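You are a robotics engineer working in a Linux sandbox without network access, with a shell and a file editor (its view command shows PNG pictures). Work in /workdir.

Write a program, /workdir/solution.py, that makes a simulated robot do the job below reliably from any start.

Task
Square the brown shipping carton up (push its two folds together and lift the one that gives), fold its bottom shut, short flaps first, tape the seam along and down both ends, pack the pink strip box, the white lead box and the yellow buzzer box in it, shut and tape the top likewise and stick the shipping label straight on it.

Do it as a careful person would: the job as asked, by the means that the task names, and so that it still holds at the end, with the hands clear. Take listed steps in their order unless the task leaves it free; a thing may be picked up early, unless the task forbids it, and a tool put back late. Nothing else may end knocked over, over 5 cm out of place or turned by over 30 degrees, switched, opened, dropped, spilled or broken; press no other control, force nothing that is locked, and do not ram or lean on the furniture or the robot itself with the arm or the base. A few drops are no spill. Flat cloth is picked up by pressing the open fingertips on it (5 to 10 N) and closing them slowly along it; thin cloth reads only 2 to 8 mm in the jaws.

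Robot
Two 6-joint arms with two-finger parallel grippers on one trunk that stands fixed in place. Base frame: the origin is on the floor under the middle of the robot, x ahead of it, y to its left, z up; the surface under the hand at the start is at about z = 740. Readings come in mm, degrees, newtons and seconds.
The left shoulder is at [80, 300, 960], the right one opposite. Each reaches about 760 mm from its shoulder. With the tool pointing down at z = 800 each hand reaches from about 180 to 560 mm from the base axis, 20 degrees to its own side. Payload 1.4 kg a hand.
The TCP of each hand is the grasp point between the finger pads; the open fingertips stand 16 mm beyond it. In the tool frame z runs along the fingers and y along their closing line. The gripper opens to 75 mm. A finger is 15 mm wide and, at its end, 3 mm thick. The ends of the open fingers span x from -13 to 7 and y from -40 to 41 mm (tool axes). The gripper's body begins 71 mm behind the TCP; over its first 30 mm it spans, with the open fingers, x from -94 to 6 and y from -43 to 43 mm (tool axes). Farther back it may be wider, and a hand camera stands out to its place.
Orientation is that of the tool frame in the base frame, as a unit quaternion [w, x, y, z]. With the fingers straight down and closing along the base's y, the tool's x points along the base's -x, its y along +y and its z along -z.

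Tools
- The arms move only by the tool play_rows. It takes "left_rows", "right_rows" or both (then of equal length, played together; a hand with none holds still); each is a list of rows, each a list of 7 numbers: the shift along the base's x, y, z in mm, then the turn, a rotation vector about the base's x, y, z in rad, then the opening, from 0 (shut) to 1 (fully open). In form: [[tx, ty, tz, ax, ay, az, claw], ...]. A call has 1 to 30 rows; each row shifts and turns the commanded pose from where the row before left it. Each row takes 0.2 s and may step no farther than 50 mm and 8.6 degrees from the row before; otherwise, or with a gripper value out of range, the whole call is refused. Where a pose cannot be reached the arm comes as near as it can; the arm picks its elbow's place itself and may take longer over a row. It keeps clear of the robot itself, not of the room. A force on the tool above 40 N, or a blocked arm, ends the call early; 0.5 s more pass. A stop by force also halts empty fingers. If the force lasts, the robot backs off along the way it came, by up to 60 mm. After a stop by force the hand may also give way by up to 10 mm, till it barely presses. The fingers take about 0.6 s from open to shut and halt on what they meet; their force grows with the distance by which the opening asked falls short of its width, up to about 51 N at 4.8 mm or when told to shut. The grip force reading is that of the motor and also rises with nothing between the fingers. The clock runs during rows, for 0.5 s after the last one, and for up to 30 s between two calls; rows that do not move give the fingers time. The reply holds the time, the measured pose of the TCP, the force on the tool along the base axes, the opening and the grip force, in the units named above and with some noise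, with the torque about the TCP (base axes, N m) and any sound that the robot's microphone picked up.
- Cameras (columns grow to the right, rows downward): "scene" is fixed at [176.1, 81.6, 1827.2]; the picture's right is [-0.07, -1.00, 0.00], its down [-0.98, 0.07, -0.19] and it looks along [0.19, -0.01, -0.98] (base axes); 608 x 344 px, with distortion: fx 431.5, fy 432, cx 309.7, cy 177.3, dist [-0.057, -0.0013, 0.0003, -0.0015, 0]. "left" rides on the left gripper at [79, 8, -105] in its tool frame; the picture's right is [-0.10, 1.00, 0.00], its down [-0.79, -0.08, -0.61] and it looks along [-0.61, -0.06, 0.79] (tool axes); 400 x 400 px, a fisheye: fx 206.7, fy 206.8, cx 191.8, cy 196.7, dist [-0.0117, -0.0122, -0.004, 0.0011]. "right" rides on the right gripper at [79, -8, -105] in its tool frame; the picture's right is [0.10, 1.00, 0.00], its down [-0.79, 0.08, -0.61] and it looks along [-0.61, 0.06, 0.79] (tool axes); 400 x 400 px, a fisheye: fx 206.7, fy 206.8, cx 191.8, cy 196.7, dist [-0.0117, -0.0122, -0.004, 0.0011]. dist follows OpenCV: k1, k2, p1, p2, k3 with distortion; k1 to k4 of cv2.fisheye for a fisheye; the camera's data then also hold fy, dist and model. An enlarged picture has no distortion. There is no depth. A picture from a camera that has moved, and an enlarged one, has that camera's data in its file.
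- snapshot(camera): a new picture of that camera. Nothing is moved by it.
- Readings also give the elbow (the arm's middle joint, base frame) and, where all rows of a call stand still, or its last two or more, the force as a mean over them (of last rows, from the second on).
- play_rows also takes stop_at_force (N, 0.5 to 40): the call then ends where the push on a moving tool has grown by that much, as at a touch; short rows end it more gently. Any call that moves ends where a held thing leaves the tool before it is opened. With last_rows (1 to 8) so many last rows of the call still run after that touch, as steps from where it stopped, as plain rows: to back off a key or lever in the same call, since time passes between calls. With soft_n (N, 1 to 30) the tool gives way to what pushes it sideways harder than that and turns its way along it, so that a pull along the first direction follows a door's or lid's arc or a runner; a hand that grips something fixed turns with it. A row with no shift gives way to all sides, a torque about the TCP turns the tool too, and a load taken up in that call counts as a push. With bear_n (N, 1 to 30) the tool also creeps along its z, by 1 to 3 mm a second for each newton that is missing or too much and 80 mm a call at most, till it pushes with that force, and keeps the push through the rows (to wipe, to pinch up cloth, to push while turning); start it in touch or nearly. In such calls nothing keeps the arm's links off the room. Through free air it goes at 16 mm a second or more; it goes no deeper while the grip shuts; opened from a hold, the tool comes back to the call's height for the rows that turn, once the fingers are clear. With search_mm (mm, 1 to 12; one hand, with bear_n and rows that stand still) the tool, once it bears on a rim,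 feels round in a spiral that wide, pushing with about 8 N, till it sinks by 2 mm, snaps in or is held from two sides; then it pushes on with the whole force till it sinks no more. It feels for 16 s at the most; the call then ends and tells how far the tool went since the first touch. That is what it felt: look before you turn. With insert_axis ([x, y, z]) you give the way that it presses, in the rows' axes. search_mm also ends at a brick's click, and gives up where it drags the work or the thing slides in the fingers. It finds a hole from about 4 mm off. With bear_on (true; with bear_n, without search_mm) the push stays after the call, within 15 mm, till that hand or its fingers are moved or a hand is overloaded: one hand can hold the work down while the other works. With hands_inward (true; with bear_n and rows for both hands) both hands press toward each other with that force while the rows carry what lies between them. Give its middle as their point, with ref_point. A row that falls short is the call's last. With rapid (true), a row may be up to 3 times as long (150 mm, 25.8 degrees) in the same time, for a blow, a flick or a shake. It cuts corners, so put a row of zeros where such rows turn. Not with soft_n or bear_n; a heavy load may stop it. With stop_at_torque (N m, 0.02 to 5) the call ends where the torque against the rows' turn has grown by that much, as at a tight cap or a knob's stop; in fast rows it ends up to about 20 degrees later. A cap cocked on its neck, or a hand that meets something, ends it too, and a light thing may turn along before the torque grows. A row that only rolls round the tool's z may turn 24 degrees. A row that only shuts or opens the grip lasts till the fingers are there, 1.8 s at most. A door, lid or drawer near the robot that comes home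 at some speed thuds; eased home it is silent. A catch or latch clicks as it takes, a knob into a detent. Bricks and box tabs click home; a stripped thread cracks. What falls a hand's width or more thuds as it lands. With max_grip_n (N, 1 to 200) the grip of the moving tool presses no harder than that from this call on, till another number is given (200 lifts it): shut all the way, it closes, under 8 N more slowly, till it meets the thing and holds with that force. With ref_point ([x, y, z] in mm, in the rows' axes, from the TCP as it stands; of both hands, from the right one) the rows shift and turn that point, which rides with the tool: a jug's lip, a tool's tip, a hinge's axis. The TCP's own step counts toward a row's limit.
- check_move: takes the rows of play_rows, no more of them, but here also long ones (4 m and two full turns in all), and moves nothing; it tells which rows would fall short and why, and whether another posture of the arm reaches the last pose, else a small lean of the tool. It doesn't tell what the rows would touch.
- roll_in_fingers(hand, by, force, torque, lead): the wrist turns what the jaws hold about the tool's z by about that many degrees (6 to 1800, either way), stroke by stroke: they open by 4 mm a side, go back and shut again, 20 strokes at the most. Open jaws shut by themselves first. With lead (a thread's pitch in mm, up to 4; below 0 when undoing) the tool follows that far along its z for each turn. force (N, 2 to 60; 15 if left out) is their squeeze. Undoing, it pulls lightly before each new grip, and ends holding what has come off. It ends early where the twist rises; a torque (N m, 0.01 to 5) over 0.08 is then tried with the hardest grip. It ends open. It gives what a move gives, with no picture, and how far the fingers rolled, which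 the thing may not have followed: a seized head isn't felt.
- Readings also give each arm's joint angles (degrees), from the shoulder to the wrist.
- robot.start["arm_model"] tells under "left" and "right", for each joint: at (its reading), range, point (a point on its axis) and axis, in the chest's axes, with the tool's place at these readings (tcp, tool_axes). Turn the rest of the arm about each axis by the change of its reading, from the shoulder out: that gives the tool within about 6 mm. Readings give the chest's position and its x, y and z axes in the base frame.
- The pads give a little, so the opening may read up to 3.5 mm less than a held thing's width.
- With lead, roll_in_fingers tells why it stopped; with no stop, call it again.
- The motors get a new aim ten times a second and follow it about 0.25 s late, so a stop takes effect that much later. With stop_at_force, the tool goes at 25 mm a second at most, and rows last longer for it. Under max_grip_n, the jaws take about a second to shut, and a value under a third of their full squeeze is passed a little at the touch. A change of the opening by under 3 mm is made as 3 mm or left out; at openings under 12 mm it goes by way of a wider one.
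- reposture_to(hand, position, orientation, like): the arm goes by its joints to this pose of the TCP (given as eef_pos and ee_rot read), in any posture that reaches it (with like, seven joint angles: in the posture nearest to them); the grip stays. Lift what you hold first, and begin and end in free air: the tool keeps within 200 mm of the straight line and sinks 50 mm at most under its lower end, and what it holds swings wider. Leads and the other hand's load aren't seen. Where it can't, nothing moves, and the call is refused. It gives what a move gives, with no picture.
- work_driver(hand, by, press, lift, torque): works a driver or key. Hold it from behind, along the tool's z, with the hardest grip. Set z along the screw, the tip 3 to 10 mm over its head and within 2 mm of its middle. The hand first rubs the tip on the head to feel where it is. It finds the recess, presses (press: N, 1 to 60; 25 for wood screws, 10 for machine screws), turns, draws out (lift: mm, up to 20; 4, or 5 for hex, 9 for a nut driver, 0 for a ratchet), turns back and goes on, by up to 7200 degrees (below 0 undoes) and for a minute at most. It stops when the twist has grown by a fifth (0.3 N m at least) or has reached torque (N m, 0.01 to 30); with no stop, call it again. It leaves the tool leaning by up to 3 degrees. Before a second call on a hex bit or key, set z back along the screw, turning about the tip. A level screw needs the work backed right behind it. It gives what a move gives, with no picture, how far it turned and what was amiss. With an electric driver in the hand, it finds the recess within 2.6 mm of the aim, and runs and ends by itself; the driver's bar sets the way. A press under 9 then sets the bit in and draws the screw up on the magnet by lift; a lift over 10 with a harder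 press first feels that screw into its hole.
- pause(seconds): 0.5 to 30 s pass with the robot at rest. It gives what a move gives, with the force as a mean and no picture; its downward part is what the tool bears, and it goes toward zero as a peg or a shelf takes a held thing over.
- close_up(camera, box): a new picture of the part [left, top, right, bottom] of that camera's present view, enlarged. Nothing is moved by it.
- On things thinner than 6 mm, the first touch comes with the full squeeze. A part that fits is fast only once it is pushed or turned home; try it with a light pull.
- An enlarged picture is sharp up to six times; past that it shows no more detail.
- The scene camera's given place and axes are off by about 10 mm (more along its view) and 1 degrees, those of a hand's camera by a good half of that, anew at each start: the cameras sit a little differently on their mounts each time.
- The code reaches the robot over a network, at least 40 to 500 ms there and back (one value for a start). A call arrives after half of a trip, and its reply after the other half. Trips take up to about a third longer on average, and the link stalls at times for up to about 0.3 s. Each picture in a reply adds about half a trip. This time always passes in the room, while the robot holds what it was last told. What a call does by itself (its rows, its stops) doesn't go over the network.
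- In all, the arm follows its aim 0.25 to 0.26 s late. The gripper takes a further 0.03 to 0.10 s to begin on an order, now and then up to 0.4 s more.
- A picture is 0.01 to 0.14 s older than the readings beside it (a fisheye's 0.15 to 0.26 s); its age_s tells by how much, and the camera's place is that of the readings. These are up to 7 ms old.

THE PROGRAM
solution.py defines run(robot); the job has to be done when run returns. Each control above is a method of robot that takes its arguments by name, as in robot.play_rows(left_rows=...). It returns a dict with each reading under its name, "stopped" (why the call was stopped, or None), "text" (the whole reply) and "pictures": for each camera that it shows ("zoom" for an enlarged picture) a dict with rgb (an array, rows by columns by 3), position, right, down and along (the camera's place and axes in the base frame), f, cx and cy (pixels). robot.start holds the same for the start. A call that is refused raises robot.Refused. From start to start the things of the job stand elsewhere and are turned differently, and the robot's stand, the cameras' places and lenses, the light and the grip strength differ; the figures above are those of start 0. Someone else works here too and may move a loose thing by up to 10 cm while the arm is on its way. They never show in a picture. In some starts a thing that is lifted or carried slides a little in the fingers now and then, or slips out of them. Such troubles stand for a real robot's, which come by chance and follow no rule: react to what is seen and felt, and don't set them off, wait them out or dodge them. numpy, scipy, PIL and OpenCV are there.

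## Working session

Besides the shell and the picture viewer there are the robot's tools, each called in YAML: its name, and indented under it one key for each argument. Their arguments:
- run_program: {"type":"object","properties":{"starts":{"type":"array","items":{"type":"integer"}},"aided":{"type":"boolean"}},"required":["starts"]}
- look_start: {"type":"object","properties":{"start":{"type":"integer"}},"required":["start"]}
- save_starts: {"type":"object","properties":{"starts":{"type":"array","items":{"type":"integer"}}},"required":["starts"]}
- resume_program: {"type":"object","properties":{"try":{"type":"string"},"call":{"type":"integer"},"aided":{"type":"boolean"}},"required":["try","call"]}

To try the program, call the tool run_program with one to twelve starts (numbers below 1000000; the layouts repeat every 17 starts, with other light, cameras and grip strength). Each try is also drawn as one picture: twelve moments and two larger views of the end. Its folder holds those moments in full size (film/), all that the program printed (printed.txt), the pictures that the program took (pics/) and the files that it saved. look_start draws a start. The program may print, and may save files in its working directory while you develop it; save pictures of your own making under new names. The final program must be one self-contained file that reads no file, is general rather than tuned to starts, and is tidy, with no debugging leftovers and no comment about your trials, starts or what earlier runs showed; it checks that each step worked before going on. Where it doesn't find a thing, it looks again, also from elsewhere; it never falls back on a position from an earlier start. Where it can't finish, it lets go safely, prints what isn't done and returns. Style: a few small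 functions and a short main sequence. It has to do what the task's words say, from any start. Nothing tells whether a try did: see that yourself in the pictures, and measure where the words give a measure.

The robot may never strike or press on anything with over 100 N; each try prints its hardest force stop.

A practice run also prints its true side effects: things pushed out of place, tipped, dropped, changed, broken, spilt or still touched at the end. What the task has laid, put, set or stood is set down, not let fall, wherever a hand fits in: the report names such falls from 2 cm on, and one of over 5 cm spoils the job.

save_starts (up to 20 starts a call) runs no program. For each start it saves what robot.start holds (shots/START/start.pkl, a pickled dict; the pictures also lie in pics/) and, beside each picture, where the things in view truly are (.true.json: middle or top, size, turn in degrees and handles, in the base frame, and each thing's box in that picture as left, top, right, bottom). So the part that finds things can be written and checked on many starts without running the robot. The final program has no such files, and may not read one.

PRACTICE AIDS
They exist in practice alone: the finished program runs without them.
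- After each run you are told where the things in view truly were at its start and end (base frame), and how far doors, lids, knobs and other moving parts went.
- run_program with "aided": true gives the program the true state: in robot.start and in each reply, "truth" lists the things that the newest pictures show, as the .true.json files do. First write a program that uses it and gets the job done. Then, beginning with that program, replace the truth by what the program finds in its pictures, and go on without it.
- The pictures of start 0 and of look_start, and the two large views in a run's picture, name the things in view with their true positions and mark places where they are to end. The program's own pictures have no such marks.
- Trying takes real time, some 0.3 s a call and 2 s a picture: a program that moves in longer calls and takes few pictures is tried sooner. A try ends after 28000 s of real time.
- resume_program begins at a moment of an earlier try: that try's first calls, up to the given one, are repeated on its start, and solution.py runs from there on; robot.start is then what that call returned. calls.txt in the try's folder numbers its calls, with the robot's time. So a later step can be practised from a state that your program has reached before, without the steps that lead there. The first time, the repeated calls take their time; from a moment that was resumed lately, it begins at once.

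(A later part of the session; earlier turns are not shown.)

```bash
cd /workdir && sed -n 40,140p runs/119_start18/log.txt | cut -c1-190
```

```text
    span 18 7
    span 25 12
    span 45 33
    span 70 70
    span 86 103
   squared t297 l at [301.6 157.7 753.7] err [-5.3 -0.  -1.4] 1.0deg F [-0.2  2.   5.5] w 0.0
   squared t297 r at [346.1 -89.3 904. ] err [-6.1  4.3 -3.3] 1.6deg F [ 3.7 -2.1  0.3] w 11.9
   left off t300 l at [293.9 201.8 753.3] err [-4.5 -0.  -1.8] 0.9deg F [ 1.7 -1.7 -2. ] w 0.0
   left off t300 r at [345.6 -92.9 899.6] err [-6.6  0.8 -4.7] 1.6deg F [-1.8 -1.1  5.8] w 12.2
   #8 t304 slr [306.7  31.3 818.9] yaw 8.7 tip 0 w=87 n=0 f=0 l=0 r=0 fit 0.32 | off [ 2.7 -2.1] 0.1  tip 0
site (-10, 20, 0) worth 10
   #9 t318 slr [306.3  31.7 818.9] yaw 8.7 tip 0 w=87 n=0 f=0 l=0 r=0 fit 0.30 | off [ 2.4 -1.5] 0.1  tip 0
   flap t326 l at [327.   84.7 977.1] err [0.  3.2 1.4] 1.3deg F [-0.1  0.1 -3.1] w 2.7
   stood t342 l at [453.6  27.8 976.1] err [ 1.6 -2.2  3.1] 1.2deg F [ 1.  -1.8  3.9] w 2.7
   #10 t344 slr [398.   33.9 918. ] yaw -0.8 tip 0 w=47 n=0 f=0 l=0 r=0 fit 0.32 | off [2.9 0.1] -0.7  tip 1
== 2 fold_bottom_short_flaps call 212 t344
   #11 t352 slr [397.4  31.3 918. ] yaw -0.3 tip 0 w=46 n=0 f=0 l=0 r=0 fit 0.45 | off [ 2.6 -2.7] -0.1  tip 0
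   flap t358 r at [453.8 -73.6 973. ] err [ 0.9  0.4 -0.9] 0.4deg F [5.3 0.8 3.3] w 2.7
   #12 t364 slr [398.3  33.3 918. ] yaw -0.5 tip 0 w=47 n=0 f=0 l=0 r=0 fit 0.38 | off [ 2.  -2.4] -0.1  tip 0
   #13 t382 slr [381.3 -34.8 918. ] yaw -0.8 tip 0 w=103 n=0 f=0 l=0 r=0 fit 0.28 | off [ 1.8 -2.4] 0.9  tip 0
   #14 t390 slr [380.4 -34.9 918. ] yaw -0.7 tip 0 w=102 n=0 f=0 l=3 r=0 fit 0.37 | off [ 0.9 -2.5] 1.0  tip 0
    short by 24
   short t403 l at [391.5  75.5 921.3] err [11.7 21.6 20.4] 4.7deg F [-2.4 10.8 17.3] w 0.0
   #15 t408 slr [380.7 -38.1 918. ] yaw -0.9 tip 0 w=105 n=0 f=0 l=7 r=0 fit 0.32 | off [ 2.2 -1.3] 1.0  tip 0
   #16 t416 slr [379.7 -38.7 918. ] yaw -0.8 tip 0 w=104 n=0 f=0 l=5 r=0 fit 0.37 | off [ 1.2 -2.4] 1.0  tip 0
    short by 23
   short t431 l at [389.8  72.8 920.4] err [11.  20.1 19.5] 4.1deg F [-2.  10.6 17.2] w 0.0
   #17 t436 slr [377.4 -34.1 918. ] yaw -1.7 tip 0 w=102 n=0 f=0 l=7 r=0 fit 0.28 | off [ 0.8 -0.8] 0.0  tip 0
MISHAP a short flap did not fold call 271
UNREACHABLE left [ 390.3  176.1 1076.5] (array([ -7.7,  15.7,  67.5,  90.9, -41.7,  80.8]), np.float64(-2.908280866987454))
UNREACHABLE left [ 385.8  193.7 1074.7] (array([ -6.2,  13.1,  70.4,  88.9, -38.5,  74.5]), np.float64(-0.8961223829195717))
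   #18 t456 sr [375.4 -17.9 918. ] yaw -1.5 tip 0 w=82 n=1 f=-3 l=6 r=-2 fit 0.34 | off [ 0.5 -2.1] -1.2  tip 0
    gun score 2.01
   #19 t456 gun [ 534. -470.] 0 err [-0.2  0.4] 0.7 ['s', 'r']
    label score 2.45
   #20 t456 label [ 534. -287.] 4 err [-0.3  0.2] -0.2 ['s', 'r']
    pink score 3.22
   #21 t456 pink [361. 487.] -2 err [2.1 0.4] -1.8 ['s', 'l']
    white score 1.80
   #22 t456 white [403. 390.] 71 err [0.9 0.7] -0.3 ['s', 'l']
    yellow score 2.43
   #23 t456 yellow [517. 381.] -0 err [ 0.  -2.2] -0.0 ['s', 'l']
   #24 t475 sr [375.9 -17.7 918. ] yaw -0.5 tip 0 w=78 n=1 f=-3 l=6 r=-2 fit 0.33 | off [ 1. -2.] -0.3  tip 0
   flap t481 r at [455.2 -86.4 971.5] err [ 4.4  0.1 -2.4] 0.4deg F [6.9 0.6 2.1] w 2.7
   #25 t483 sr [379.7 -16.3 918. ] yaw -1.4 tip 0 w=78 n=1 f=-3 l=6 r=-2 fit 0.35 | off [ 1.4 -1.7] -0.4  tip 0
   #26 t502 slr [377.6 -48.7 918. ] yaw -1.3 tip 0 w=103 n=0 f=0 l=0 r=0 fit 0.26 | off [ 0.9 -2. ] 0.3 l-4 tip 0
   #27 t510 slr [377.3 -49.  918. ] yaw -1.0 tip 0 w=102 n=0 f=0 l=5 r=0 fit 0.35 | off [ 0.8 -2.5] 0.7  tip 0
    short by 24
   short t523 l at [386.5  69.8 922.2] err [ 9.3 30.3 21.4] 6.5deg F [-1.3 11.9 21. ] w 0.0
   #28 t528 slr [375.5 -52.6 918. ] yaw -1.5 tip 0 w=106 n=0 f=0 l=8 r=0 fit 0.31 | off [ 0.9 -1.3] 0.2  tip 0
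   #29 t538 slr [376.2 -52.9 918. ] yaw -0.6 tip 0 w=105 n=0 f=0 l=8 r=0 fit 0.37 | off [ 1.7 -1.7] 1.1  tip 0
    short by 21
   short t552 l at [379.9  66.2 921.8] err [ 5.3 27.  20.9] 5.6deg F [-2.3 11.1 20. ] w 0.0
   #30 t558 slr [374.2 -44.2 918. ] yaw -0.9 tip 0 w=99 n=0 f=0 l=8 r=0 fit 0.29 | off [ 2.  -1.4] 0.9  tip 0
MISHAP a short flap did not fold call 352
UNREACHABLE left [ 385.4  162.1 1074.4] (array([-10.3,  14.3,  69.7,  88. , -41.3,  77.3]), np.float64(0.03690014334924285))
UNREACHABLE left [ 382.1  180.8 1072.7] (array([ -8.6,  11.9,  72.4,  86.2, -38.1,  71.4]), np.float64(1.8049663195745183))
   #31 t578 sr [369.8 -45.2 918. ] yaw 1.4 tip 0 w=85 n=-0 f=-2 l=9 r=-3 fit 0.34 | off [ 1.8 -0.5] -1.1  tip 0
    gun score 2.00
   #32 t578 gun [ 534. -469.] 1 ['s', 'r']
    label score 2.44
   #33 t578 label [ 534. -287.] 4 err [-0.4  0.3] -0.4 ['s', 'r']
    pink score 3.11
   #34 t578 pink [361. 487.] -2 err [1.9 0.3] -1.6 ['s', 'l']
    white score 1.80
   #35 t578 white [404. 390.] 71 err [1.3 1.2] -0.1 ['s', 'l']
    yellow score 2.47
   #36 t578 yellow [517. 381.] -0 err [ 0.3 -2.4] 0.3 ['s', 'l']
   #37 t594 sr [368.1 -44.1 918. ] yaw 3.5 tip 0 w=83 n=-0 f=-2 l=9 r=-3 fit 0.33 | off [0.2 0.7] 1.0  tip 0
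   flap t601 r at [ 450.4 -101.5  972.8] err [ 2.2  0.3 -1.1] 0.1deg F [6.6 0.  2.2] w 2.7
   #38 t603 sr [371.4 -47.5 918. ] yaw 3.5 tip 0 w=80 n=-0 f=-2 l=9 r=-3 fit 0.30 | off [ 2.3 -2.6] 0.0  tip 0
   #39 t618 slr [384.5 -99.4 918. ] yaw 3.1 tip 0 w=122 n=0 f=0 l=0 r=0 fit 0.27 | off [ 2.7 -2.1] 1.2 l-5 tip 0
   #40 t628 slr [383.9 -98.9 918. ] yaw 3.2 tip 0 w=122 n=0 f=0 l=7 r=0 fit 0.35 | off [ 2.2 -1.6] 1.3  tip 0
    short by 10
   short t641 l at [364.5  18.7 917.1] err [-1.8  5.8 16.2] 0.6deg F [-2.5  4.5 11.1] w 0.0
   #41 t646 slr [ 385.8 -102.6  918. ] yaw 3.1 tip 0 w=124 n=0 f=0 l=20 r=0 fit 0.26 | off [ 3.2 -2.2] 1.3 l+15 tip 0
   #42 t656 slr [ 385.3 -103.1  918. ] yaw 3.8 tip 0 w=124 n=0 f=0 l=20 r=0 fit 0.32 | off [ 2.5 -2.8] 1.8 l+15 tip 0
    short by 10
   short t668 l at [362.2  14.1 916.6] err [-3.   3.8 15.7] 0.9deg F [-1.9  3.5  9.1] w 0.0
   #43 t674 slr [ 386.7 -105.   918. ] yaw 3.1 tip 0 w=126 n=0 f=0 l=18 r=0 fit 0.27 | off [ 2.9 -2.2] 1.3 l+14 tip 0
MISHAP a short flap did not fold call 426
UNREACHABLE right [ 450.8 -140.6 1050.4] (array([ 12. ,  31.9,  50.1,  90.1,  40.3, -76.9]), np.float64(-2.0883199085291153))
UNREACHABLE right [ 444.9 -162.7 1054.6] (array([ 10.1,  28. ,  54.3,  88.2,  37.2, -71. ]), np.float64(-0.16019321017583366))
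   #44 t695 sr [360.7 -96.7 918. ] yaw 16.1 tip 0 w=91 n=1 f=39 l=6 r=-1 fit 0.20 | off [ 0.2 -1.3] -1.5 f+43 tip 0
    gun score 2.02
   #45 t695 gun [ 535. -469.] 0 ['s', 'r']
    label score 2.42
   #46 t695 label [ 534. -287.] 4 err [-0.5  0.3] -0.6 ['s', 'r']
    pink score 3.12
   #47 t695 pink [360. 486.] -2 err [ 1.4 -0.2] -1.4 ['s', 'l']
    white score 1.81
   #48 t695 white [403. 390.] 72 err [0.6 0.9] 0.3 ['s', 'l']
    yellow score 2.48
   #49 t695 yellow [517. 381.] -1 err [ 0.2 -2.3] -0.2 ['s', 'l']
UNREACHABLE right [ 461.3 -153.  1024.9] (array([  9.6,  45.4,  33.6, 106.9,  41.7, -98.8]), np.float64(-18.943335973350713))
MISHAP the right hand cannot reach its place call 447
FAILED the right hand cannot reach its place call 455
```

```bash
cd /workdir && for d in runs/119_* runs/117_*; do echo "#### $d"; awk '/^== 2/{f=1} /^== 3/{f=0} f' $d/log.txt | grep "slr\|short by\|short t" | sed -n 2,9p | sed 's/\[[^]]*918[^]]*\]//' | cut -c1-110; done
```

```text
#### runs/119_start17
   #10 t303 slr  yaw -0.2 tip 0 w=48 n=0 f=0 l=0 r=0 fit 0.43 | off [ 3.2 -2.7] 0.5  tip 1
   #11 t318 slr  yaw -1.1 tip 0 w=93 n=0 f=0 l=0 r=0 fit 0.35 | off [ 1.2 -0.9] 0.3  tip 0
   #12 t326 slr  yaw -0.7 tip 0 w=95 n=0 f=0 l=-3 r=0 fit 0.37 | off [ 1.  -0.5] 0.9 l-5 tip 0
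    short by -2
   short t338 l at [386.3  25.2 899.9] err [-0.7 -1.9 -1. ] 0.7deg F [ 0.  -2.7  4.5] w 0.0
   #13 t343 slr  yaw -1.0 tip 0 w=88 n=0 f=0 l=63 r=0 fit 0.49 | off [ 1.7 -0.5] 0.8  tip 0
   #14 t350 slr  yaw -1.3 tip 0 w=88 n=0 f=3 l=63 r=0 fit 0.44 | off [ 2. -1.] 0.5  tip 0
   #15 t367 slr  yaw -2.3 tip 0 w=86 n=0 f=3 l=63 r=1 fit 0.38 | off [ 1.3 -0.1] -0.7  tip 0
#### runs/119_start18
   #12 t364 slr  yaw -0.5 tip 0 w=47 n=0 f=0 l=0 r=0 fit 0.38 | off [ 2.  -2.4] -0.1  tip 0
   #13 t382 slr  yaw -0.8 tip 0 w=103 n=0 f=0 l=0 r=0 fit 0.28 | off [ 1.8 -2.4] 0.9  tip 0
   #14 t390 slr  yaw -0.7 tip 0 w=102 n=0 f=0 l=3 r=0 fit 0.37 | off [ 0.9 -2.5] 1.0  tip 0
    short by 24
   short t403 l at [391.5  75.5 921.3] err [11.7 21.6 20.4] 4.7deg F [-2.4 10.8 17.3] w 0.0
   #15 t408 slr  yaw -0.9 tip 0 w=105 n=0 f=0 l=7 r=0 fit 0.32 | off [ 2.2 -1.3] 1.0  tip 0
   #16 t416 slr  yaw -0.8 tip 0 w=104 n=0 f=0 l=5 r=0 fit 0.37 | off [ 1.2 -2.4] 1.0  tip 0
    short by 23
#### runs/119_start19
   #21 t397 slr  yaw 0.4 tip 0 w=50 n=0 f=0 l=0 r=0 fit 0.19 | off [ 7.8 -0.3] 0.6 f+4 tip 4
   #22 t413 slr  yaw -0.0 tip 0 w=83 n=0 f=0 l=0 r=0 fit 0.29 | off [ 4.4 -2.1] 1.0  tip 2
   #23 t418 slr  yaw -0.1 tip 0 w=81 n=0 f=0 l=-2 r=0 fit 0.31 | off [ 5.4 -5. ] 0.9  tip 2
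    short by -5
   short t430 l at [432.8  62.7 936.2] err [ 31.6 -11.   35.3] 9.8deg F [-0.4 -1.4 13.9] w 0.0
   #24 t434 slr  yaw 1.1 tip 0 w=84 n=0 f=0 l=39 r=0 fit 0.24 | off [ 6.  -1.8] 0.8 f+4 l-5 tip 2
   #25 t439 slr  yaw 1.4 tip 0 w=83 n=0 f=0 l=38 r=0 fit 0.27 | off [ 5.9 -2.9] 1.0 f+4 l-6 tip 2
    short by -16
#### runs/119_start20
   #13 t288 slr  yaw 0.2 tip 0 w=47 n=0 f=0 l=0 r=0 fit 0.36 | off [ 0.9 -1.6] 0.3  tip 0
   #14 t301 slr  yaw 0.1 tip 0 w=96 n=0 f=0 l=0 r=0 fit 0.26 | off [ 1.9 -0.9] 1.3  tip 0
   #15 t306 slr  yaw -0.0 tip 0 w=99 n=0 f=0 l=-4 r=0 fit 0.29 | off [ 1.1 -1.1] 1.3 l-6 tip 0
    short by 19
   short t318 l at [419.8 104.  921.7] err [ 9.1 32.8 20.8] 6.4deg F [-2.  11.6 19.1] w 0.0
   #16 t322 slr  yaw -0.4 tip 0 w=97 n=0 f=0 l=5 r=0 fit 0.25 | off [ 1.7 -0.9] 1.2  tip 0
   #17 t327 slr  yaw -0.1 tip 0 w=98 n=0 f=0 l=0 r=0 fit 0.29 | off [ 1.1 -1.4] 1.5 l-8 tip 0
    short by 9
#### runs/119_start21
   #14 t401 slr  yaw -0.1 tip 0 w=45 n=0 f=0 l=0 r=0 fit 0.42 | off [ 3.2 -2.9] 0.4  tip 1
   #15 t416 slr  yaw 0.1 tip 0 w=93 n=0 f=0 l=0 r=0 fit 0.36 | off [ 2.3 -0.9] 1.2  tip 0
   #16 t424 slr  yaw 0.2 tip 0 w=94 n=0 f=0 l=-2 r=0 fit 0.38 | off [ 2.4 -1. ] 1.0  tip 0
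    short by -2
   short t437 l at [371.2  23.6 897.3] err [-4.2 -1.7 -3.6] 0.9deg F [-0.7 -1.7  4.2] w 0.0
   #17 t442 slr  yaw -0.2 tip 0 w=88 n=0 f=0 l=64 r=0 fit 0.47 | off [2.5 0.2] 0.8  tip 0
   #18 t451 slr  yaw -0.0 tip 0 w=88 n=0 f=1 l=64 r=0 fit 0.44 | off [ 2.7 -0.3] 1.0  tip 0
   #19 t468 slr  yaw -0.2 tip 0 w=89 n=0 f=1 l=64 r=2 fit 0.40 | off [3.4 1.8] -0.3  tip 0
#### runs/119_start23
   #19 t312 slr  yaw 0.9 tip 0 w=36 n=0 f=0 l=0 r=0 fit 0.28 | off [ 5.1 -4.2] 1.0  tip 0
   #20 t325 slr  yaw -0.6 tip 0 w=101 n=0 f=0 l=0 r=0 fit 0.21 | off [ 2.6 -0.8] 0.3  tip 0
   #21 t330 slr  yaw 0.8 tip 0 w=104 n=0 f=0 l=1 r=0 fit 0.27 | off [ 5.4 -1. ] 1.8  tip 0
    short by 20
   short t341 l at  err [ 7.3 21.5 17.9] 4.4deg F [-1.6  9.7 16.2] w 0.0
   #22 t345 slr  yaw -1.0 tip 0 w=100 n=0 f=0 l=2 r=0 fit 0.23 | off [ 3.6 -1. ] 0.0  tip 0
   #23 t350 slr  yaw 0.8 tip 0 w=102 n=0 f=0 l=1 r=0 fit 0.27 | off [ 5.3 -1.2] 1.8  tip 0
    short by 21
#### runs/119_start24
   #16 t421 slr  yaw -1.7 tip 0 w=51 n=0 f=0 l=0 r=0 fit 0.22 | off [ 3.1 -1. ] -0.4  tip 3
   #17 t440 slr  yaw -1.2 tip 0 w=95 n=0 f=0 l=0 r=0 fit 0.37 | off [ 0.9 -3.3] 0.9  tip 1
   #18 t449 slr  yaw -0.8 tip 0 w=93 n=0 f=0 l=-0 r=0 fit 0.39 | off [ 0.4 -5.5] 1.1  tip 1
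    short by -0
   short t461 l at [371.8  27.6 896.4] err [-4.6  0.4 -4.5] 1.1deg F [ 0.4 -0.9  3.4] w 0.0
   #19 t466 slr  yaw -1.5 tip 0 w=86 n=0 f=0 l=64 r=0 fit 0.43 | off [ 1.7 -1.4] 0.4  tip 1
   #20 t475 slr  yaw -1.8 tip 0 w=86 n=0 f=0 l=64 r=0 fit 0.47 | off [ 2.6 -1.2] 0.1  tip 1
   #21 t493 slr  yaw -2.2 tip 0 w=87 n=0 f=0 l=64 r=-3 fit 0.47 | off [ 1.2 -0.3] -0.8  tip 1
#### runs/119_start25
   #14 t303 slr  yaw 0.4 tip 0 w=51 n=0 f=0 l=0 r=0 fit 0.35 | off [-1.3 -0.1] 0.1  tip 0
   #15 t318 slr  yaw 0.2 tip 0 w=95 n=0 f=0 l=0 r=0 fit 0.26 | off [-0.5  0.3] 0.6  tip 0
   #16 t322 slr  yaw 0.5 tip 0 w=94 n=0 f=0 l=-7 r=0 fit 0.38 | off [-1.5 -0.6] 1.0 l-8 tip 0
    short by 0
   short t334 l at [378.8  26.  895.3] err [-3.8 -0.  -5.6] 0.8deg F [ 0.  -2.1  3.8] w 0.0
   #17 t338 slr  yaw 0.3 tip 0 w=87 n=0 f=0 l=66 r=0 fit 0.39 | off [-0.4  1.5] 0.5  tip 0
   #18 t344 slr  yaw 0.6 tip 0 w=87 n=0 f=-0 l=66 r=0 fit 0.40 | off [-1.4 -1.1] 0.8  tip 0
   #19 t356 slr  yaw 0.2 tip 0 w=85 n=0 f=-0 l=66 r=-5 fit 0.46 | off [-0.8 -1.6] -0.6 r-5 tip 0
#### runs/119_start26
   #12 t403 slr  yaw -1.9 tip 0 w=48 n=0 f=0 l=0 r=0 fit 0.41 | off [ 1.3 -0.3] -0.8  tip 1
   #13 t422 slr  yaw -2.7 tip 0 w=102 n=0 f=0 l=0 r=0 fit 0.35 | off [-1.1 -2.8] -0.8  tip 0
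   #14 t432 slr  yaw -2.7 tip 0 w=102 n=0 f=0 l=2 r=0 fit 0.43 | off [-0.8 -2.8] -0.9  tip 0
    short by 23
   short t446 l at [367.   83.1 922.6] err [10.9 30.4 21.8] 6.6deg F [-1.6 12.6 21.9] w 0.0
   #15 t452 slr  yaw -2.7 tip 0 w=99 n=0 f=0 l=2 r=0 fit 0.37 | off [-0.5 -2.8] -0.9  tip 0
   #16 t461 slr  yaw -2.5 tip 0 w=94 n=0 f=0 l=-0 r=0 fit 0.36 | off [-1.1 -3.2] -0.7 l-5 tip 0
    short by -0
#### runs/119_start30
   #14 t440 slr  yaw -1.1 tip 0 w=50 n=0 f=0 l=0 r=0 fit 0.40 | off [ 0.5 -2. ] -0.0  tip 0
   #15 t461 slr  yaw -1.1 tip 0 w=99 n=0 f=0 l=0 r=0 fit 0.36 | off [ 1.4 -1.2] 0.8  tip 0
   #16 t471 slr  yaw -1.0 tip 0 w=101 n=0 f=0 l=-1 r=0 fit 0.39 | off [ 1.  -0.5] 0.8  tip 0
    short by 20
   short t486 l at [384.9  59.7 919.9] err [ 7.9 25.9 19. ] 5.3deg F [-1.8 11.3 18.3] w 0.0
   #17 t492 slr  yaw -1.8 tip 0 w=97 n=0 f=0 l=3 r=0 fit 0.36 | off [ 1.5 -0.2] 0.6  tip 0
   #18 t501 slr  yaw -1.7 tip 0 w=97 n=0 f=0 l=3 r=0 fit 0.39 | off [ 1.3 -0.3] 0.8  tip 0
    short by 7
#### runs/119_start32
   #23 t574 slr  yaw -1.0 tip 0 w=38 n=0 f=0 l=0 r=0 fit 0.48 | off [-0.2 -0.7] -0.1  tip 0
   #24 t588 slr  yaw -0.9 tip 0 w=69 n=0 f=0 l=0 r=0 fit 0.43 | off [-0.2  0.6] 0.4  tip 0
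   #34 t651 slr  yaw 0.1 tip 0 w=93 n=0 f=0 l=0 r=0 fit 0.39 | off [ 0.7 -0.5] 0.9  tip 0
   #35 t657 slr  yaw 0.2 tip 0 w=95 n=0 f=0 l=-2 r=0 fit 0.42 | off [ 0.6 -0.5] 1.1  tip 0
    short by -1
   short t668 l at [365.9  31.2 900.2] err [-6.  -1.1 -0.6] 1.0deg F [ 0.3 -1.1  4.3] w 0.0
   #36 t672 slr  yaw 0.2 tip 0 w=87 n=0 f=0 l=64 r=0 fit 0.53 | off [1.4 0.6] 0.8  tip 0
   #37 t680 slr  yaw -0.1 tip 0 w=87 n=0 f=1 l=64 r=0 fit 0.44 | off [1.  0.4] 0.3  tip 0
#### runs/119_start33
   #18 t339 slr  yaw -0.0 tip 0 w=50 n=0 f=0 l=0 r=0 fit 0.44 | off [ 1.1 -0.9] 0.5  tip 0
   #19 t353 slr  yaw -1.1 tip 0 w=95 n=0 f=0 l=0 r=0 fit 0.38 | off [ 0.9 -0. ] 0.7  tip 0
   #20 t359 slr  yaw -0.8 tip 0 w=94 n=0 f=0 l=1 r=0 fit 0.40 | off [ 0.9 -0.3] 0.8  tip 0
    short by 3
   short t369 l at [364.6  49.5 896.2] err [-6.3 -1.5 -4.7] 1.2deg F [ 0.  -2.5  4.7] w 0.0
   #21 t373 slr  yaw -1.4 tip 0 w=86 n=0 f=0 l=62 r=0 fit 0.44 | off [ 1.6 -0.4] 0.3  tip 0
   #22 t379 slr  yaw -2.1 tip 0 w=86 n=0 f=-1 l=62 r=0 fit 0.40 | off [2.3 0.1] -0.4  tip 0
   #23 t392 slr  yaw -2.9 tip 0 w=88 n=0 f=-1 l=62 r=1 fit 0.38 | off [0.8 1.1] -1.4  tip 0
#### runs/117_start0
#### runs/117_start13
#### runs/117_start5
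#### runs/117_start9
```

```bash
cd /workdir && sed -n 75,165p runs/119_start17/log.txt | grep -v score | cut -c1-190
```

```text
   #19 t441 slr [386.3 -45.2 918. ] yaw 0.4 tip 0 w=87 n=65 f=66 l=89 r=89 fit 0.28 | off [ 0.5 -2.1] 1.3 n+14 tip 0
   #20 t452 slr [390.  -55.3 918. ] yaw -0.2 tip 0 w=87 n=47 f=46 l=89 r=89 fit 0.38 | off [0.9 0. ] 0.4  tip 0
== 4 tape_seam call 306 t452
site (-10, 0, 0) worth 10
   #21 t468 slr [389.2 -54.1 918. ] yaw -1.4 tip 0 w=87 n=47 f=46 l=89 r=89 fit 0.36 | off [0.1 1.2] -0.7  tip 0
   slid t479 l at [354.   42.  905.8] err [ 0.7 -7.2  5.2] 1.7deg F [0.7 2.6 2.7] w 56.0
   slid t479 r at [ 398.8 -202.3  902.8] err [-4.2  7.   2.4] 2.2deg F [ 4.  -4.1  1.8] w 56.0
   #22 t482 slr [380.1 -80.9 918. ] yaw 44.4 tip 0 w=87 n=47 f=46 l=89 r=89 fit 0.44 | off [0.5 0.5] -0.2  tip 0
gun stand (0, -40, 60) -115 -> 10
   #23 t496 gun [ 524. -411.] -13 err [-1.   1.3] -0.6 ['s', 'r']
    arrived [ 0.   0.4 -0.9]
   grip t505 r at [ 464.1 -414.4  762.2] err [ 0.4  0.1 -0.8] 0.6deg F [ 0.5 -0.9  2.4] w 21.8
   #24 t522 gun [ 528. -457.] 46 err [-1.5 -1.4] -0.6 ['s', 'r']
   #25 t534 gun [ 527. -456.] 46 err [-2.7 -0.6] -0.8 ['s', 'r']
    arrived [-1.1 -1.3 -1.8]
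   grip t546 r at [ 506.9 -497.4  761.7] err [-2.5  0.7 -2.3] 0.5deg F [ 5.7 -3.4  0.3] w 21.8
   #26 t554 sl [381.4 -82.4 918. ] yaw 44.4 tip 0 w=87 n=47 f=46 l=89 r=89 fit 0.40 | off [ 1.8 -1. ] -0.2  tip 0
   #27 t569 sl [384.6 -87.8 918. ] yaw 44.3 tip 0 w=87 n=86 f=85 l=89 r=89 fit 0.16 | off [ 5.5 -4.9] -0.1 f-6 tip 0
     ready roller [154.1   1.5 -27.3] F [ 0.4  1.1 -7.5] w 21.8 grip off [-0.2 -3.4  0.4]
     up roller [121.9  -1.2 -19.4] F [ 4.3 -0.  -7.6] w 21.8 
     over roller [93.7 -1.4 16. ] F [ 5.   3.1 -2.3] w 21.8 
     first half roller [ 7.2 -1.1 13.8] F [2.9 2.2 2.8] w 21.8 grip off [ 2.7 -1.6  3.2]
     second half roller [-84.8   0.7  16.2] F [ 3.  -1.2 -0.4] w 21.8 
     edge roller [-96.3  -1.1  16.8] F [ 2.2 -1.3 -0.1] w 21.8 
     round roller [-133.5   -1.9  -20.2] F [-1.2 -0.8 -1.4] w 21.8 
     down roller [-119.8   -0.1  -53.7] F [-4.4 -1.4 -1.4] w 21.8 grip off [ 1.1 -4.9  4.8]
     HEARD heard: snap
     cut roller [-124.6    7.1  -46.9] F [-3.7  1.6 -2.3] w 21.8 
     away roller [-155.6   -3.4  -75. ] F [ 3.7 -3.5 -5. ] w 21.8 
UNREACHABLE left [452.8 -64.2 953. ] (array([-28.9,  70. ,  13.8,  78.2, -52.9,   7.8]), np.float64(-2.925954439978364))
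   #31 t662 gun [ 530. -457.] 44 err [-1.6  0.7] -0.8 ['s', 'r']
   #32 t662 s [385.2 -90.6 918. ] yaw 48.8 tip 0 w=87 n=86 f=85 l=89 r=89 fit 0.40 | off [0.5 1.6] -0.3 f-6 tip 0
camera left (-40, 62, 0, 230) 10 1.00
camera right (80, 35, -40, 230) 10 0.68
   #34 t677 slr [385.4 -91.5 918. ] yaw 49.2 tip 0 w=87 n=88 f=92 l=89 r=89 fit 0.38 | off [0.6 0.6] 0.1  tip 0
== 5 turn_over call 450 t677
site (0, 0, 0) worth 10
   #35 t690 slr [385.7 -91.2 918. ] yaw 48.7 tip 0 w=87 n=90 f=90 l=89 r=89 fit 0.41 | off [1.  0.9] -0.3  tip 0
   slid t702 l at [470.4 113.9 895.9] err [-10.    1.   -4.8] 2.6deg F [5.3 5.  1.5] w 56.2
   slid t702 r at [ 356.7 -117.4  904.3] err [12.6 -6.2  3.7] 3.8deg F [-0.6 -8.4  5.5] w 56.0
   #36 t706 slr [421.7  -7.8 918. ] yaw 3.9 tip 0 w=87 n=90 f=90 l=89 r=89 fit 0.41 | off [ 0.4 -0.7] -0.2  tip 0
UNREACHABLE right [ 407.  -169.5  875. ] (array([  -4.9,   23.7,  137.4,   -2.5,   81.9, -126.3]), np.float64(-8.255298492178156))
MISHAP the right hand cannot reach its place call 473
   #37 t727 slr [420.3  -6.3 918. ] yaw 3.9 tip 0 w=86 n=75 f=91 l=81 r=85 fit 0.61 | off [-1.   0.8] -0.2 n-15 l-9 r-5 tip 0
   #38 t727 gun [ 529. -457.] 44 err [-2.2  0.6] -0.6 ['s', 'r']
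   #39 t727 label [ 600. -253.] -13 err [-2.2  0.5] 0.1 ['s', 'r']
   #40 t727 pink [482. 341.] -1 err [ 0.5 -1.6] -0.6 ['s', 'l']
   #41 t727 white [335. 394.] 2 err [1.6 0.3] -0.7 ['s', 'l']
   #42 t727 yellow [510. 459.] 63 err [14.1  7.4] 0.0 ['s', 'l']
site (0, 0, 0) worth 10
UNREACHABLE right [ 405.5 -167.9  875. ] (array([  -4.6,   23.4,  138.4,   -5.1,   81.8, -124.4]), np.float64(-6.358003614973441))
MISHAP the right hand cannot reach its place call 496
   #43 t756 slr [420.4  -5.7 918. ] yaw 4.2 tip 0 w=86 n=74 f=89 l=81 r=84 fit 0.59 | off [-0.9  1.3] 0.1 n-16 l-9 r-5 tip 0
   #44 t756 gun [ 529. -456.] 44 err [-1.9  1.9] -0.5 ['s', 'r']
   #45 t756 label [ 601. -253.] -13 err [-2.1  0.6] 0.2 ['s', 'r']
   #46 t756 pink [482. 340.] -1 err [ 0.4 -1.8] -0.4 ['s', 'l']
   #47 t756 white [335. 394.] 3 err [1.4 0.2] -0.0 ['s', 'l']
   #48 t756 yellow [510. 455.] 69 err [13.7  3.2] 6.7 ['s', 'l']
site (0, 0, 0) worth 10
UNREACHABLE right [ 406.3 -167.4  875. ] (array([  -4.5,   23.7,  137.7,   -3.5,   81.8, -125.5]), np.float64(-7.4660682373020535))
MISHAP the right hand cannot reach its place call 519
   #49 t785 slr [420.4  -5.7 918. ] yaw 4.1 tip 0 w=86 n=75 f=89 l=81 r=83 fit 0.59 | off [-0.8  1.4] 0.0 n-15 l-9 r-6 tip 0
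   #50 t785 gun [ 529. -456.] 44 err [-2.1  1.2] -0.5 ['s', 'r']
   #51 t785 label [ 601. -253.] -13 err [-2.1  0.5] 0.3 ['s', 'r']
   #52 t785 pink [482. 340.] -1 err [ 0.6 -1.9] -0.4 ['s', 'l']
   #53 t785 white [334. 394.] 3 err [1.  0.5] 0.2 ['s', 'l']
   #54 t785 yellow [525. 458.] 96 err [29.1  6.7] 33.8 ['s', 'l']
site (0, 0, 0) worth 10
UNREACHABLE right [ 406.2 -167.4  875. ] (array([  -4.5,   23.6,  138. ,   -4.2,   81.8, -124.9]), np.float64(-6.917740610669185))
MISHAP the right hand cannot reach its place call 542
FAILED the right hand cannot reach its place call 550
```

```bash
cd /workdir && sed -n 1,185p runs/119_start19/log.txt | grep -v score | cut -c1-170
```

```text
== 0 survey call 0 t0
cal 4698 3976 1461 scene 169 rms 0.70 [96 10 20 15 14 14 41 71 22 32 42 46 97 49 79 55 86 14 42 39 65 52 20 52 67 97 37 75 49 55  8]
cal [ 2.02 -0.15  0.24  4.93 -0.04 -0.28  1.48  5.26 -0.85 -0.28  0.08 -0.08  2.57 -0.93  0.21 -0.8  -0.12 -2.18 -4.23  7.36 -2.72  0.03  0.59  0.56 -0.62  4.23 -4.92  0.
    ink -41.1
edge 315 wall 520 flat [469. -64.] -69 err [ 0.3 -0.2] 1.1|gun [ 621. -526.] 24 err [0.3 1. ] -0.6|label [ 648. -274.] -23 err [-0.9  1.8] -0.0|pink [404. 291.] 30 err [ 
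== 1 erect call 88 t100
parking white (180, 0, -10, 0) 10
     to (560, 400, 80) 10
   #1 t127 white [588. 309.] 32 err [11.3 -2.9] -0.4 ['s', 'l']
    arrived [-2.1  1.4 -1.5]
   grip t134 l at [580.8 307.3 773.8] err [-2.3  1.6 -2.4] 0.9deg F [-0.6 -1.1  3.1] w 53.9
UNREACHABLE left [583.1 305.7 828.2] (array([  1.4,  77.4,  13.8,  80.2,   5. , -30. ]), np.float64(-2.7360619034965357))
STOP stopped in row 3 (left hand): the force on the tool passed its limit at 40 N (the readings are from after the stop); the commanded pose is now the measured one [] []
   #2 t147 white [570. 416.] 80 err [7.6 0.7] 0.2 ['s', 'l']
parking pink (180, 0, 0, 0) 10
     to (400, 400, 0) 10
   #3 t153 pink [403. 289.] 29 err [-0.1 -2.7] -0.8 ['s', 'l']
    arrived [-0.7 -0.2 -1. ]
   grip t159 l at [403.7 288.2 774.4] err [ 3.1  0.3 -0.6] 0.5deg F [-2.7  1.4  2.1] w 51.0
   #4 t170 pink [401. 401.] -0 err [ 1.6 -1.7] -0.5 ['s', 'l']
parking yellow (180, 0, -40, 12) 10
     to (640, 310, 0) 10
   #5 t177 yellow [684.  70.] 11 err [ 4.4 -2.5] -0.1 ['s', 'l']
    arrived [3.1 0.2 7.5]
   grip t185 l at [675.1  67.8 774.8] err [3.1 0.2 7.5] 1.0deg F [-5.9  3.2 -0.8] w 74.9
parking yellow (180, -20, -40, 12) 10
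     to (640, 310, 340) 10
   #6 t191 yellow [682.  68.] 8 err [ 0.  -2.6] -4.3 ['s', 'l']
    arrived [-3.8  3.  -7.8]
   grip t201 l at [644.7  66.3 758.9] err [-5.   2.9 -8.5] 1.4deg F [ 5.9 -4.  -0.5] w 57.4
   #7 t214 yellow [649. 311.] 162 err [-2.4 -0.8] 0.5 ['s', 'l']
parking yellow (0, 0, -30, 0) 10
     to (640, 310, 180) 10
   #8 t219 yellow [653. 310.] 162 err [ 1.5 -1.4] 0.6 ['s', 'l']
    arrived [3.3 1.2 1.4]
   grip t228 l at [643.1 315.7 767.3] err [-0.1  2.2 -2. ] 0.3deg F [-0.2 -0.4  0.2] w 53.1
   #9 t239 yellow [650. 316.] -1 err [-0.3  1. ] 0.0 ['s', 'l']
parking yellow (180, 0, -30, 0) 10
     to (640, 310, 0) 10
   #10 t244 yellow [651. 315.] -2 err [ 0.2 -0.2] -1.1 ['s', 'l']
    arrived [-1.5 -0.4 -1.6]
   grip t254 l at [634.2 315.  762.8] err [-6.1 -0.7 -6.5] 1.4deg F [0.8 0.5 2. ] w 52.9
   #11 t264 yellow [655. 312.] 0 err [-0.3 -1.7] -0.2 ['s', 'l']
parking yellow (180, 0, -30, 0) 10
     to (640, 310, 0) 10
   #12 t269 yellow [656. 312.] -1 err [ 0.  -1.7] -1.2 ['s', 'l']
    arrived [3.7 0.4 5. ]
   grip t278 l at [648.1 312.8 774.5] err [3.  0.7 5.1] 0.5deg F [ 0.7 -0.6  0.6] w 52.6
   #13 t288 yellow [649. 312.] 0 err [ 0.  -2.1] -1.8 ['s', 'l']
site (0, -20, 7) worth 10
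   #14 t297 slr [422.1 -82.1 744. ] yaw 20.0 tip 0 w=0 n=0 f=0 l=0 r=0 fit 0.33 | off [ 1.5 -2.1] 0.0  tip 0
   drawn t307 l at [401.9  54.7 765.5] err [-1.6  6.2 -1.3] 1.0deg F [-1.1  0.4  3.9] w 0.0
   drawn t307 r at [ 385.  -147.5  767.6] err [-2.7 -2.1  0.8] 0.9deg F [-0.8  0.4  6.9] w 0.0
   #15 t311 slr [359.6 -60.2 744.5] yaw 10.2 tip 0 w=0 n=0 f=0 l=0 r=0 fit 0.26 | off [ 2.4 -0.6] 0.0  tip 0
   #16 t319 slr [358.6 -59.8 745.7] yaw 10.5 tip 0 w=1 n=0 f=0 l=0 r=0 fit 0.25 | off [ 1.3 -0.1] 0.3  tip 0
   touch t327 l at [335.3 153.6 754. ] err [-6.6  0.4 -1.1] 1.3deg F [ 0.1 -0.8  2.5] w 0.0
   touch t327 r at [ 406.6 -233.6  758.2] err [-5.   3.6  2.5] 1.0deg F [ 3.  -3.2  2.8] w 11.9
    span 1 0
    span 7 2
    span 12 4
    span 18 7
    span 25 13
    span 45 30
    span 70 69
    span 86 100
   squared t339 l at [335.6 154.3 753.8] err [-6.3  1.  -1.3] 0.6deg F [-0.7  0.9  3.9] w 0.0
   squared t339 r at [376.6 -95.3 902. ] err [-9.2  3.1 -5.2] 2.5deg F [ 4.1 -2.3 -0.8] w 11.9
   left off t341 l at [332.  197.2 754.8] err [-1.8 -0.3 -0.3] 1.2deg F [ 3.3 -1.6 -2.7] w 0.0
   left off t341 r at [377.  -96.8 900. ] err [-8.9  1.6 -4.3] 2.3deg F [ 1.6 -1.4  6.7] w 12.3
   #17 t344 slr [340.   31.4 818.9] yaw 6.4 tip 0 w=88 n=0 f=0 l=0 r=0 fit 0.29 | off [3.8 0.2] 0.1  tip 0
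site (10, 60, 0) worth 10
   #18 t356 slr [339.5  30.5 818.9] yaw 6.8 tip 0 w=88 n=0 f=0 l=0 r=0 fit 0.22 | off [ 3.1 -0.6] 0.4  tip 0
   flap t364 l at [364.5  82.9 977.4] err [2.8 2.6 1.6] 1.5deg F [-1.2  0.4 -3.2] w 2.7
   stood t376 l at [474.2  70.5 974.5] err [2.2 0.5 1.5] 0.3deg F [ 7.2 -1.8  3.2] w 2.7
   #19 t377 slr [421.1  66.  918. ] yaw -0.8 tip 0 w=50 n=0 f=0 l=0 r=0 fit 0.23 | off [9.3 3.8] -1.0  tip 4
== 2 fold_bottom_short_flaps call 350 t377
   #20 t386 slr [418.7  64.2 918. ] yaw -0.4 tip 0 w=51 n=0 f=0 l=0 r=0 fit 0.24 | off [7.4 2.2] -0.4  tip 4
   flap t392 r at [475.7 -37.1 968. ] err [-2.6 -0.8 -5.9] 1.3deg F [ 6.2 -0.3 -0.1] w 2.7
   #21 t397 slr [421.8  63.2 918. ] yaw 0.4 tip 0 w=50 n=0 f=0 l=0 r=0 fit 0.19 | off [ 7.8 -0.3] 0.6 f+4 tip 4
   #22 t413 slr [401.3  14.2 918. ] yaw -0.0 tip 0 w=83 n=0 f=0 l=0 r=0 fit 0.29 | off [ 4.4 -2.1] 1.0  tip 2
   #23 t418 slr [402.   12.1 918. ] yaw -0.1 tip 0 w=81 n=0 f=0 l=-2 r=0 fit 0.31 | off [ 5.4 -5. ] 0.9  tip 2
    short by -5
   short t430 l at [432.8  62.7 936.2] err [ 31.6 -11.   35.3] 9.8deg F [-0.4 -1.4 13.9] w 0.0
   #24 t434 slr [387.5  19.7 918. ] yaw 1.1 tip 0 w=84 n=0 f=0 l=39 r=0 fit 0.24 | off [ 6.  -1.8] 0.8 f+4 l-5 tip 2
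   #25 t439 slr [387.5  18.8 918. ] yaw 1.4 tip 0 w=83 n=0 f=0 l=38 r=0 fit 0.27 | off [ 5.9 -2.9] 1.0 f+4 l-6 tip 2
    short by -16
   short t451 l at [392.6  79.7 907.3] err [ 7.2 -2.6  6.4] 2.7deg F [-1.3 -2.7  4.2] w 0.0
   #26 t455 slr [388.2  19.8 918. ] yaw 0.8 tip 0 w=85 n=0 f=0 l=60 r=0 fit 0.27 | off [ 5.2 -1.3] 0.8  tip 2
   #27 t460 slr [389.6  20.1 918. ] yaw 0.2 tip 0 w=85 n=0 f=1 l=60 r=0 fit 0.36 | off [ 6.5 -0.9] 0.1 f+5 tip 2
   flap t466 l at [467.4 124.8 982.5] err [-0.8  0.5  7.6] 0.9deg F [-5.2 -0.9  0.3] w 2.5
   #28 t474 slr [391.7  19.4 918. ] yaw -0.5 tip 0 w=86 n=0 f=1 l=60 r=3 fit 0.30 | off [ 5.7 -0.6] -1.0 f+4 tip 2
    short by -1
   short t485 r at [390.  -55.1 899.4] err [-0.9  3.5 -1.5] 0.8deg F [0.2 2.  4. ] w 0.0
   #29 t488 slr [389.5  20.5 918. ] yaw -0.6 tip 0 w=87 n=0 f=1 l=60 r=63 fit 0.27 | off [6.1 0.9] -0.4 f+4 tip 2
== 3 fold_long_flaps call 448 t488
site (0, 0, 0) worth 10
   #30 t494 slr [407.2 -57.5 918. ] yaw 0.5 tip 0 w=87 n=0 f=1 l=60 r=63 fit 0.23 | off [2.4 0.4] -0.8  tip 2
   #31 t502 slr [406.8 -59.1 918. ] yaw 0.8 tip 0 w=87 n=0 f=1 l=60 r=63 fit 0.29 | off [ 2.  -0.7] -0.5  tip 2
   far t517 l at [443.5  48.9 989.4] err [14.2  3.7 51. ] 7.0deg F [ 0.9  4.6 12.3] w 18.5
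   #32 t525 slr [395.4 -53.1 918. ] yaw 1.3 tip 0 w=87 n=-8 f=14 l=89 r=89 fit 0.07 | off [9.  4.7] -0.4 n-7 f+5 l+27 r+6 tip 3
MISHAP the far long flap did not fold call 476
STOP stopped in row 3 (left hand): the held thing left the tool; the commanded pose is now the measured one [] []
UNREACHABLE right [ 348.2  -71.7 1109. ] (array([ 30.7,  17. ,  55.9,  89.1,  29.4, -57. ]), np.float64(-1.0782287120632361))
UNREACHABLE right [ 354.9  -95.7 1107.2] (array([ 27.5,  14.4,  59.6,  87.3,  27.2, -52.8]), np.float64(0.7289312325935953))
   #33 t548 sr [423.3 -65.  918. ] yaw 12.6 tip 0 w=86 n=-0 f=0 l=59 r=82 fit 0.40 | off [1.1 1.2] 1.1 r+4 tip 0
   #34 t548 gun [ 621. -526.] 24 ['s']
   #35 t548 label [ 647. -274.] -23 err [-1.8  2. ] -0.3 ['s', 'r']
   #36 t548 pink [397. 403.] -0 err [-1.8  0. ] -0.4 ['s', 'l']
   #37 t548 white [561. 415.] 81 err [-1.7 -0.6] 0.4 ['s', 'l']
   #38 t548 yellow [647. 312.] 2 err [-1.2 -2.3] -0.2 ['s']
   #39 t558 slr [425.  -65.5 918. ] yaw 11.8 tip 0 w=86 n=-0 f=2 l=59 r=82 fit 0.34 | off [2.7 0.8] 0.3 r+4 tip 0
   flap t564 l at [480.9  51.5 973.9] err [-0.1 -1.  -1. ] 0.2deg F [-1.   0.3  1.6] w 2.7
site (0, 0, 0) worth 10
   #40 t569 slr [401.8 -54.9 918. ] yaw -1.0 tip 0 w=86 n=-0 f=2 l=59 r=82 fit 0.32 | off [5.9 0.6] -0.1 r+8 tip 1
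   #41 t575 slr [399.8 -54.  918. ] yaw -1.1 tip 0 w=86 n=-0 f=2 l=59 r=82 fit 0.35 | off [3.8 1. ] -0.2 r+8 tip 1
   far t588 l at [425.6  50.8 937.8] err [ 0.   1.3 -0.6] 1.9deg F [0.7 0.1 5.1] w 2.7
   #42 t596 slr [401.9 -53.4 918. ] yaw 0.0 tip 0 w=86 n=-1 f=69 l=89 r=89 fit 0.36 | off [3.6 0. ] 0.7  tip 1
    near 12 6 [-23.5   7.4  60.4]
    near 14 5 [-23.3  10.4  60.4]
    near 17 6 [-23.8  12.9  58.9]
    near 17 7 [-23.4  12.6  58.8]
    near 22 9 [-23.7  17.9  57.6]
    near 32 9 [-23.4  28.7  54.3]
    near 43 9 [-23.3  38.7  46.6]
    near 55 8 [-23.1  48.   37.5]
   #43 t609 slr [402.5 -52.8 918. ] yaw 0.6 tip 0 w=86 n=65 f=67 l=89 r=89 fit 0.30 | off [2.5 0.1] 0.7 n+6 tip 0
   #44 t618 slr [392.2 -64.4 918. ] yaw 0.4 tip 0 w=86 n=46 f=42 l=89 r=89 fit 0.33 | off [ 3.2 -0.1] 0.4  tip 0
== 4 tape_seam call 559 t618
site (10, 0, 8) worth 10
   #45 t631 slr [391.5 -62.3 918. ] yaw -0.7 tip 0 w=86 n=46 f=42 l=89 r=89 fit 0.30 | off [2.6 2. ] -0.8  tip 0
   slid t640 l at [360.2  38.6 905.9] err [ 3.3 -6.   5.4] 2.0deg F [4.7 1.  0.4] w 55.7
   slid t640 r at [ 432.7 -195.8  901.7] err [-7.1  9.   1.3] 2.7deg F [-0.8 -2.6 -2.8] w 56.1
   #46 t643 slr [398.3 -77.5 918. ] yaw 53.6 tip 0 w=86 n=46 f=42 l=89 r=89 fit 0.33 | off [2.6 1.1] -0.3  tip 0
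gun stand (-60, 20, 20) -14 -> 10
   #47 t654 gun [ 622. -527.] 24 err [0.9 0.2] -0.7 ['s', 'r']
    arrived [-0.1 -1.2 -1.3]
   grip t661 r at [ 575.6 -567.2  761.8] err [ 0.3 -1.4 -1.2] 0.3deg F [-3.8  3.2  1.1] w 21.8
   #48 t674 gun [ 565. -507.] 43 err [ 3.5 -1.6] -0.5 ['s', 'r']
   #49 t684 gun [ 565. -507.] 43 err [ 2.9 -1.3] -0.3 ['s', 'r']
    arrived [-0.4 -0.9  0.9]
   grip t693 r at [ 544.  -547.9  763. ] err [-1.6 -0.  -1. ] 0.4deg F [ 1.3 -1.3  2.9] w 21.8
UNREACHABLE right [ 545.6 -547.8  884. ] (array([-35.9,  73.5,  13.8,  89.7,  14.7, 101.6]), np.float64(-4.71058443181054))
   #50 t702 sl [399.7 -77.5 918. ] yaw 53.9 tip 0 w=86 n=47 f=41 l=89 r=89 fit 0.23 | off [3.9 1. ] -0.1  tip 0
   #51 t715 sl [395.7 -80.7 918. ] yaw 54.7 tip 0 w=86 n=83 f=100 l=89 r=89 fit 0.15 | off [ 5.1 -1.5] 1.5 n-8 f+9 tip 3
     ready roller [155.8   2.5 -31.3] F [ 2.1  0.9 -5.7] w 21.8 grip off [-4.2 -4.4  1.2]
     up roller [112.9  -1.2 -16.5] F [ 3.9 -0.8 -6.7] w 21.8 
     over roller [107.5   1.5  19.3] F [ 7.5  1.7 -1.9] w 21.8 
     HEARD heard: snap
     first half roller [37.9 17.6  9.1] F [ 0.6  1.2 -0.4] w 21.8 grip off [ 0.  -4.1  0.8]
     second half roller [-29.8  -0.7  10. ] F [6.3 3.1 0.1] w 22.0 
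     edge roller [-28.2 -32.8  -5.7] F [ 6.3  1.  -2.5] w 21.8 
     round roller [-73.8   9.7  18.1] F [-1.6 -0.8  3.6] w 21.8 
     down roller [-15.4  14.9  -9. ] F [-0.5  0.4  1.3] w 21.8 grip off [ -6.7  -4.1 -10.9]
     cut roller [-31.3  -4.8 -36.2] F [ 3.1  2.8 -5. ] w 21.8 
     away roller [-43.7  10.1 -43.7] F [ 3.8  0.5 -1.2] w 21.8 
STOP  [('right', '17', '34.0')] []
STOP  [('right', '1', '11.0')] []
STOP  [('right', '1', '11.0')] []
```

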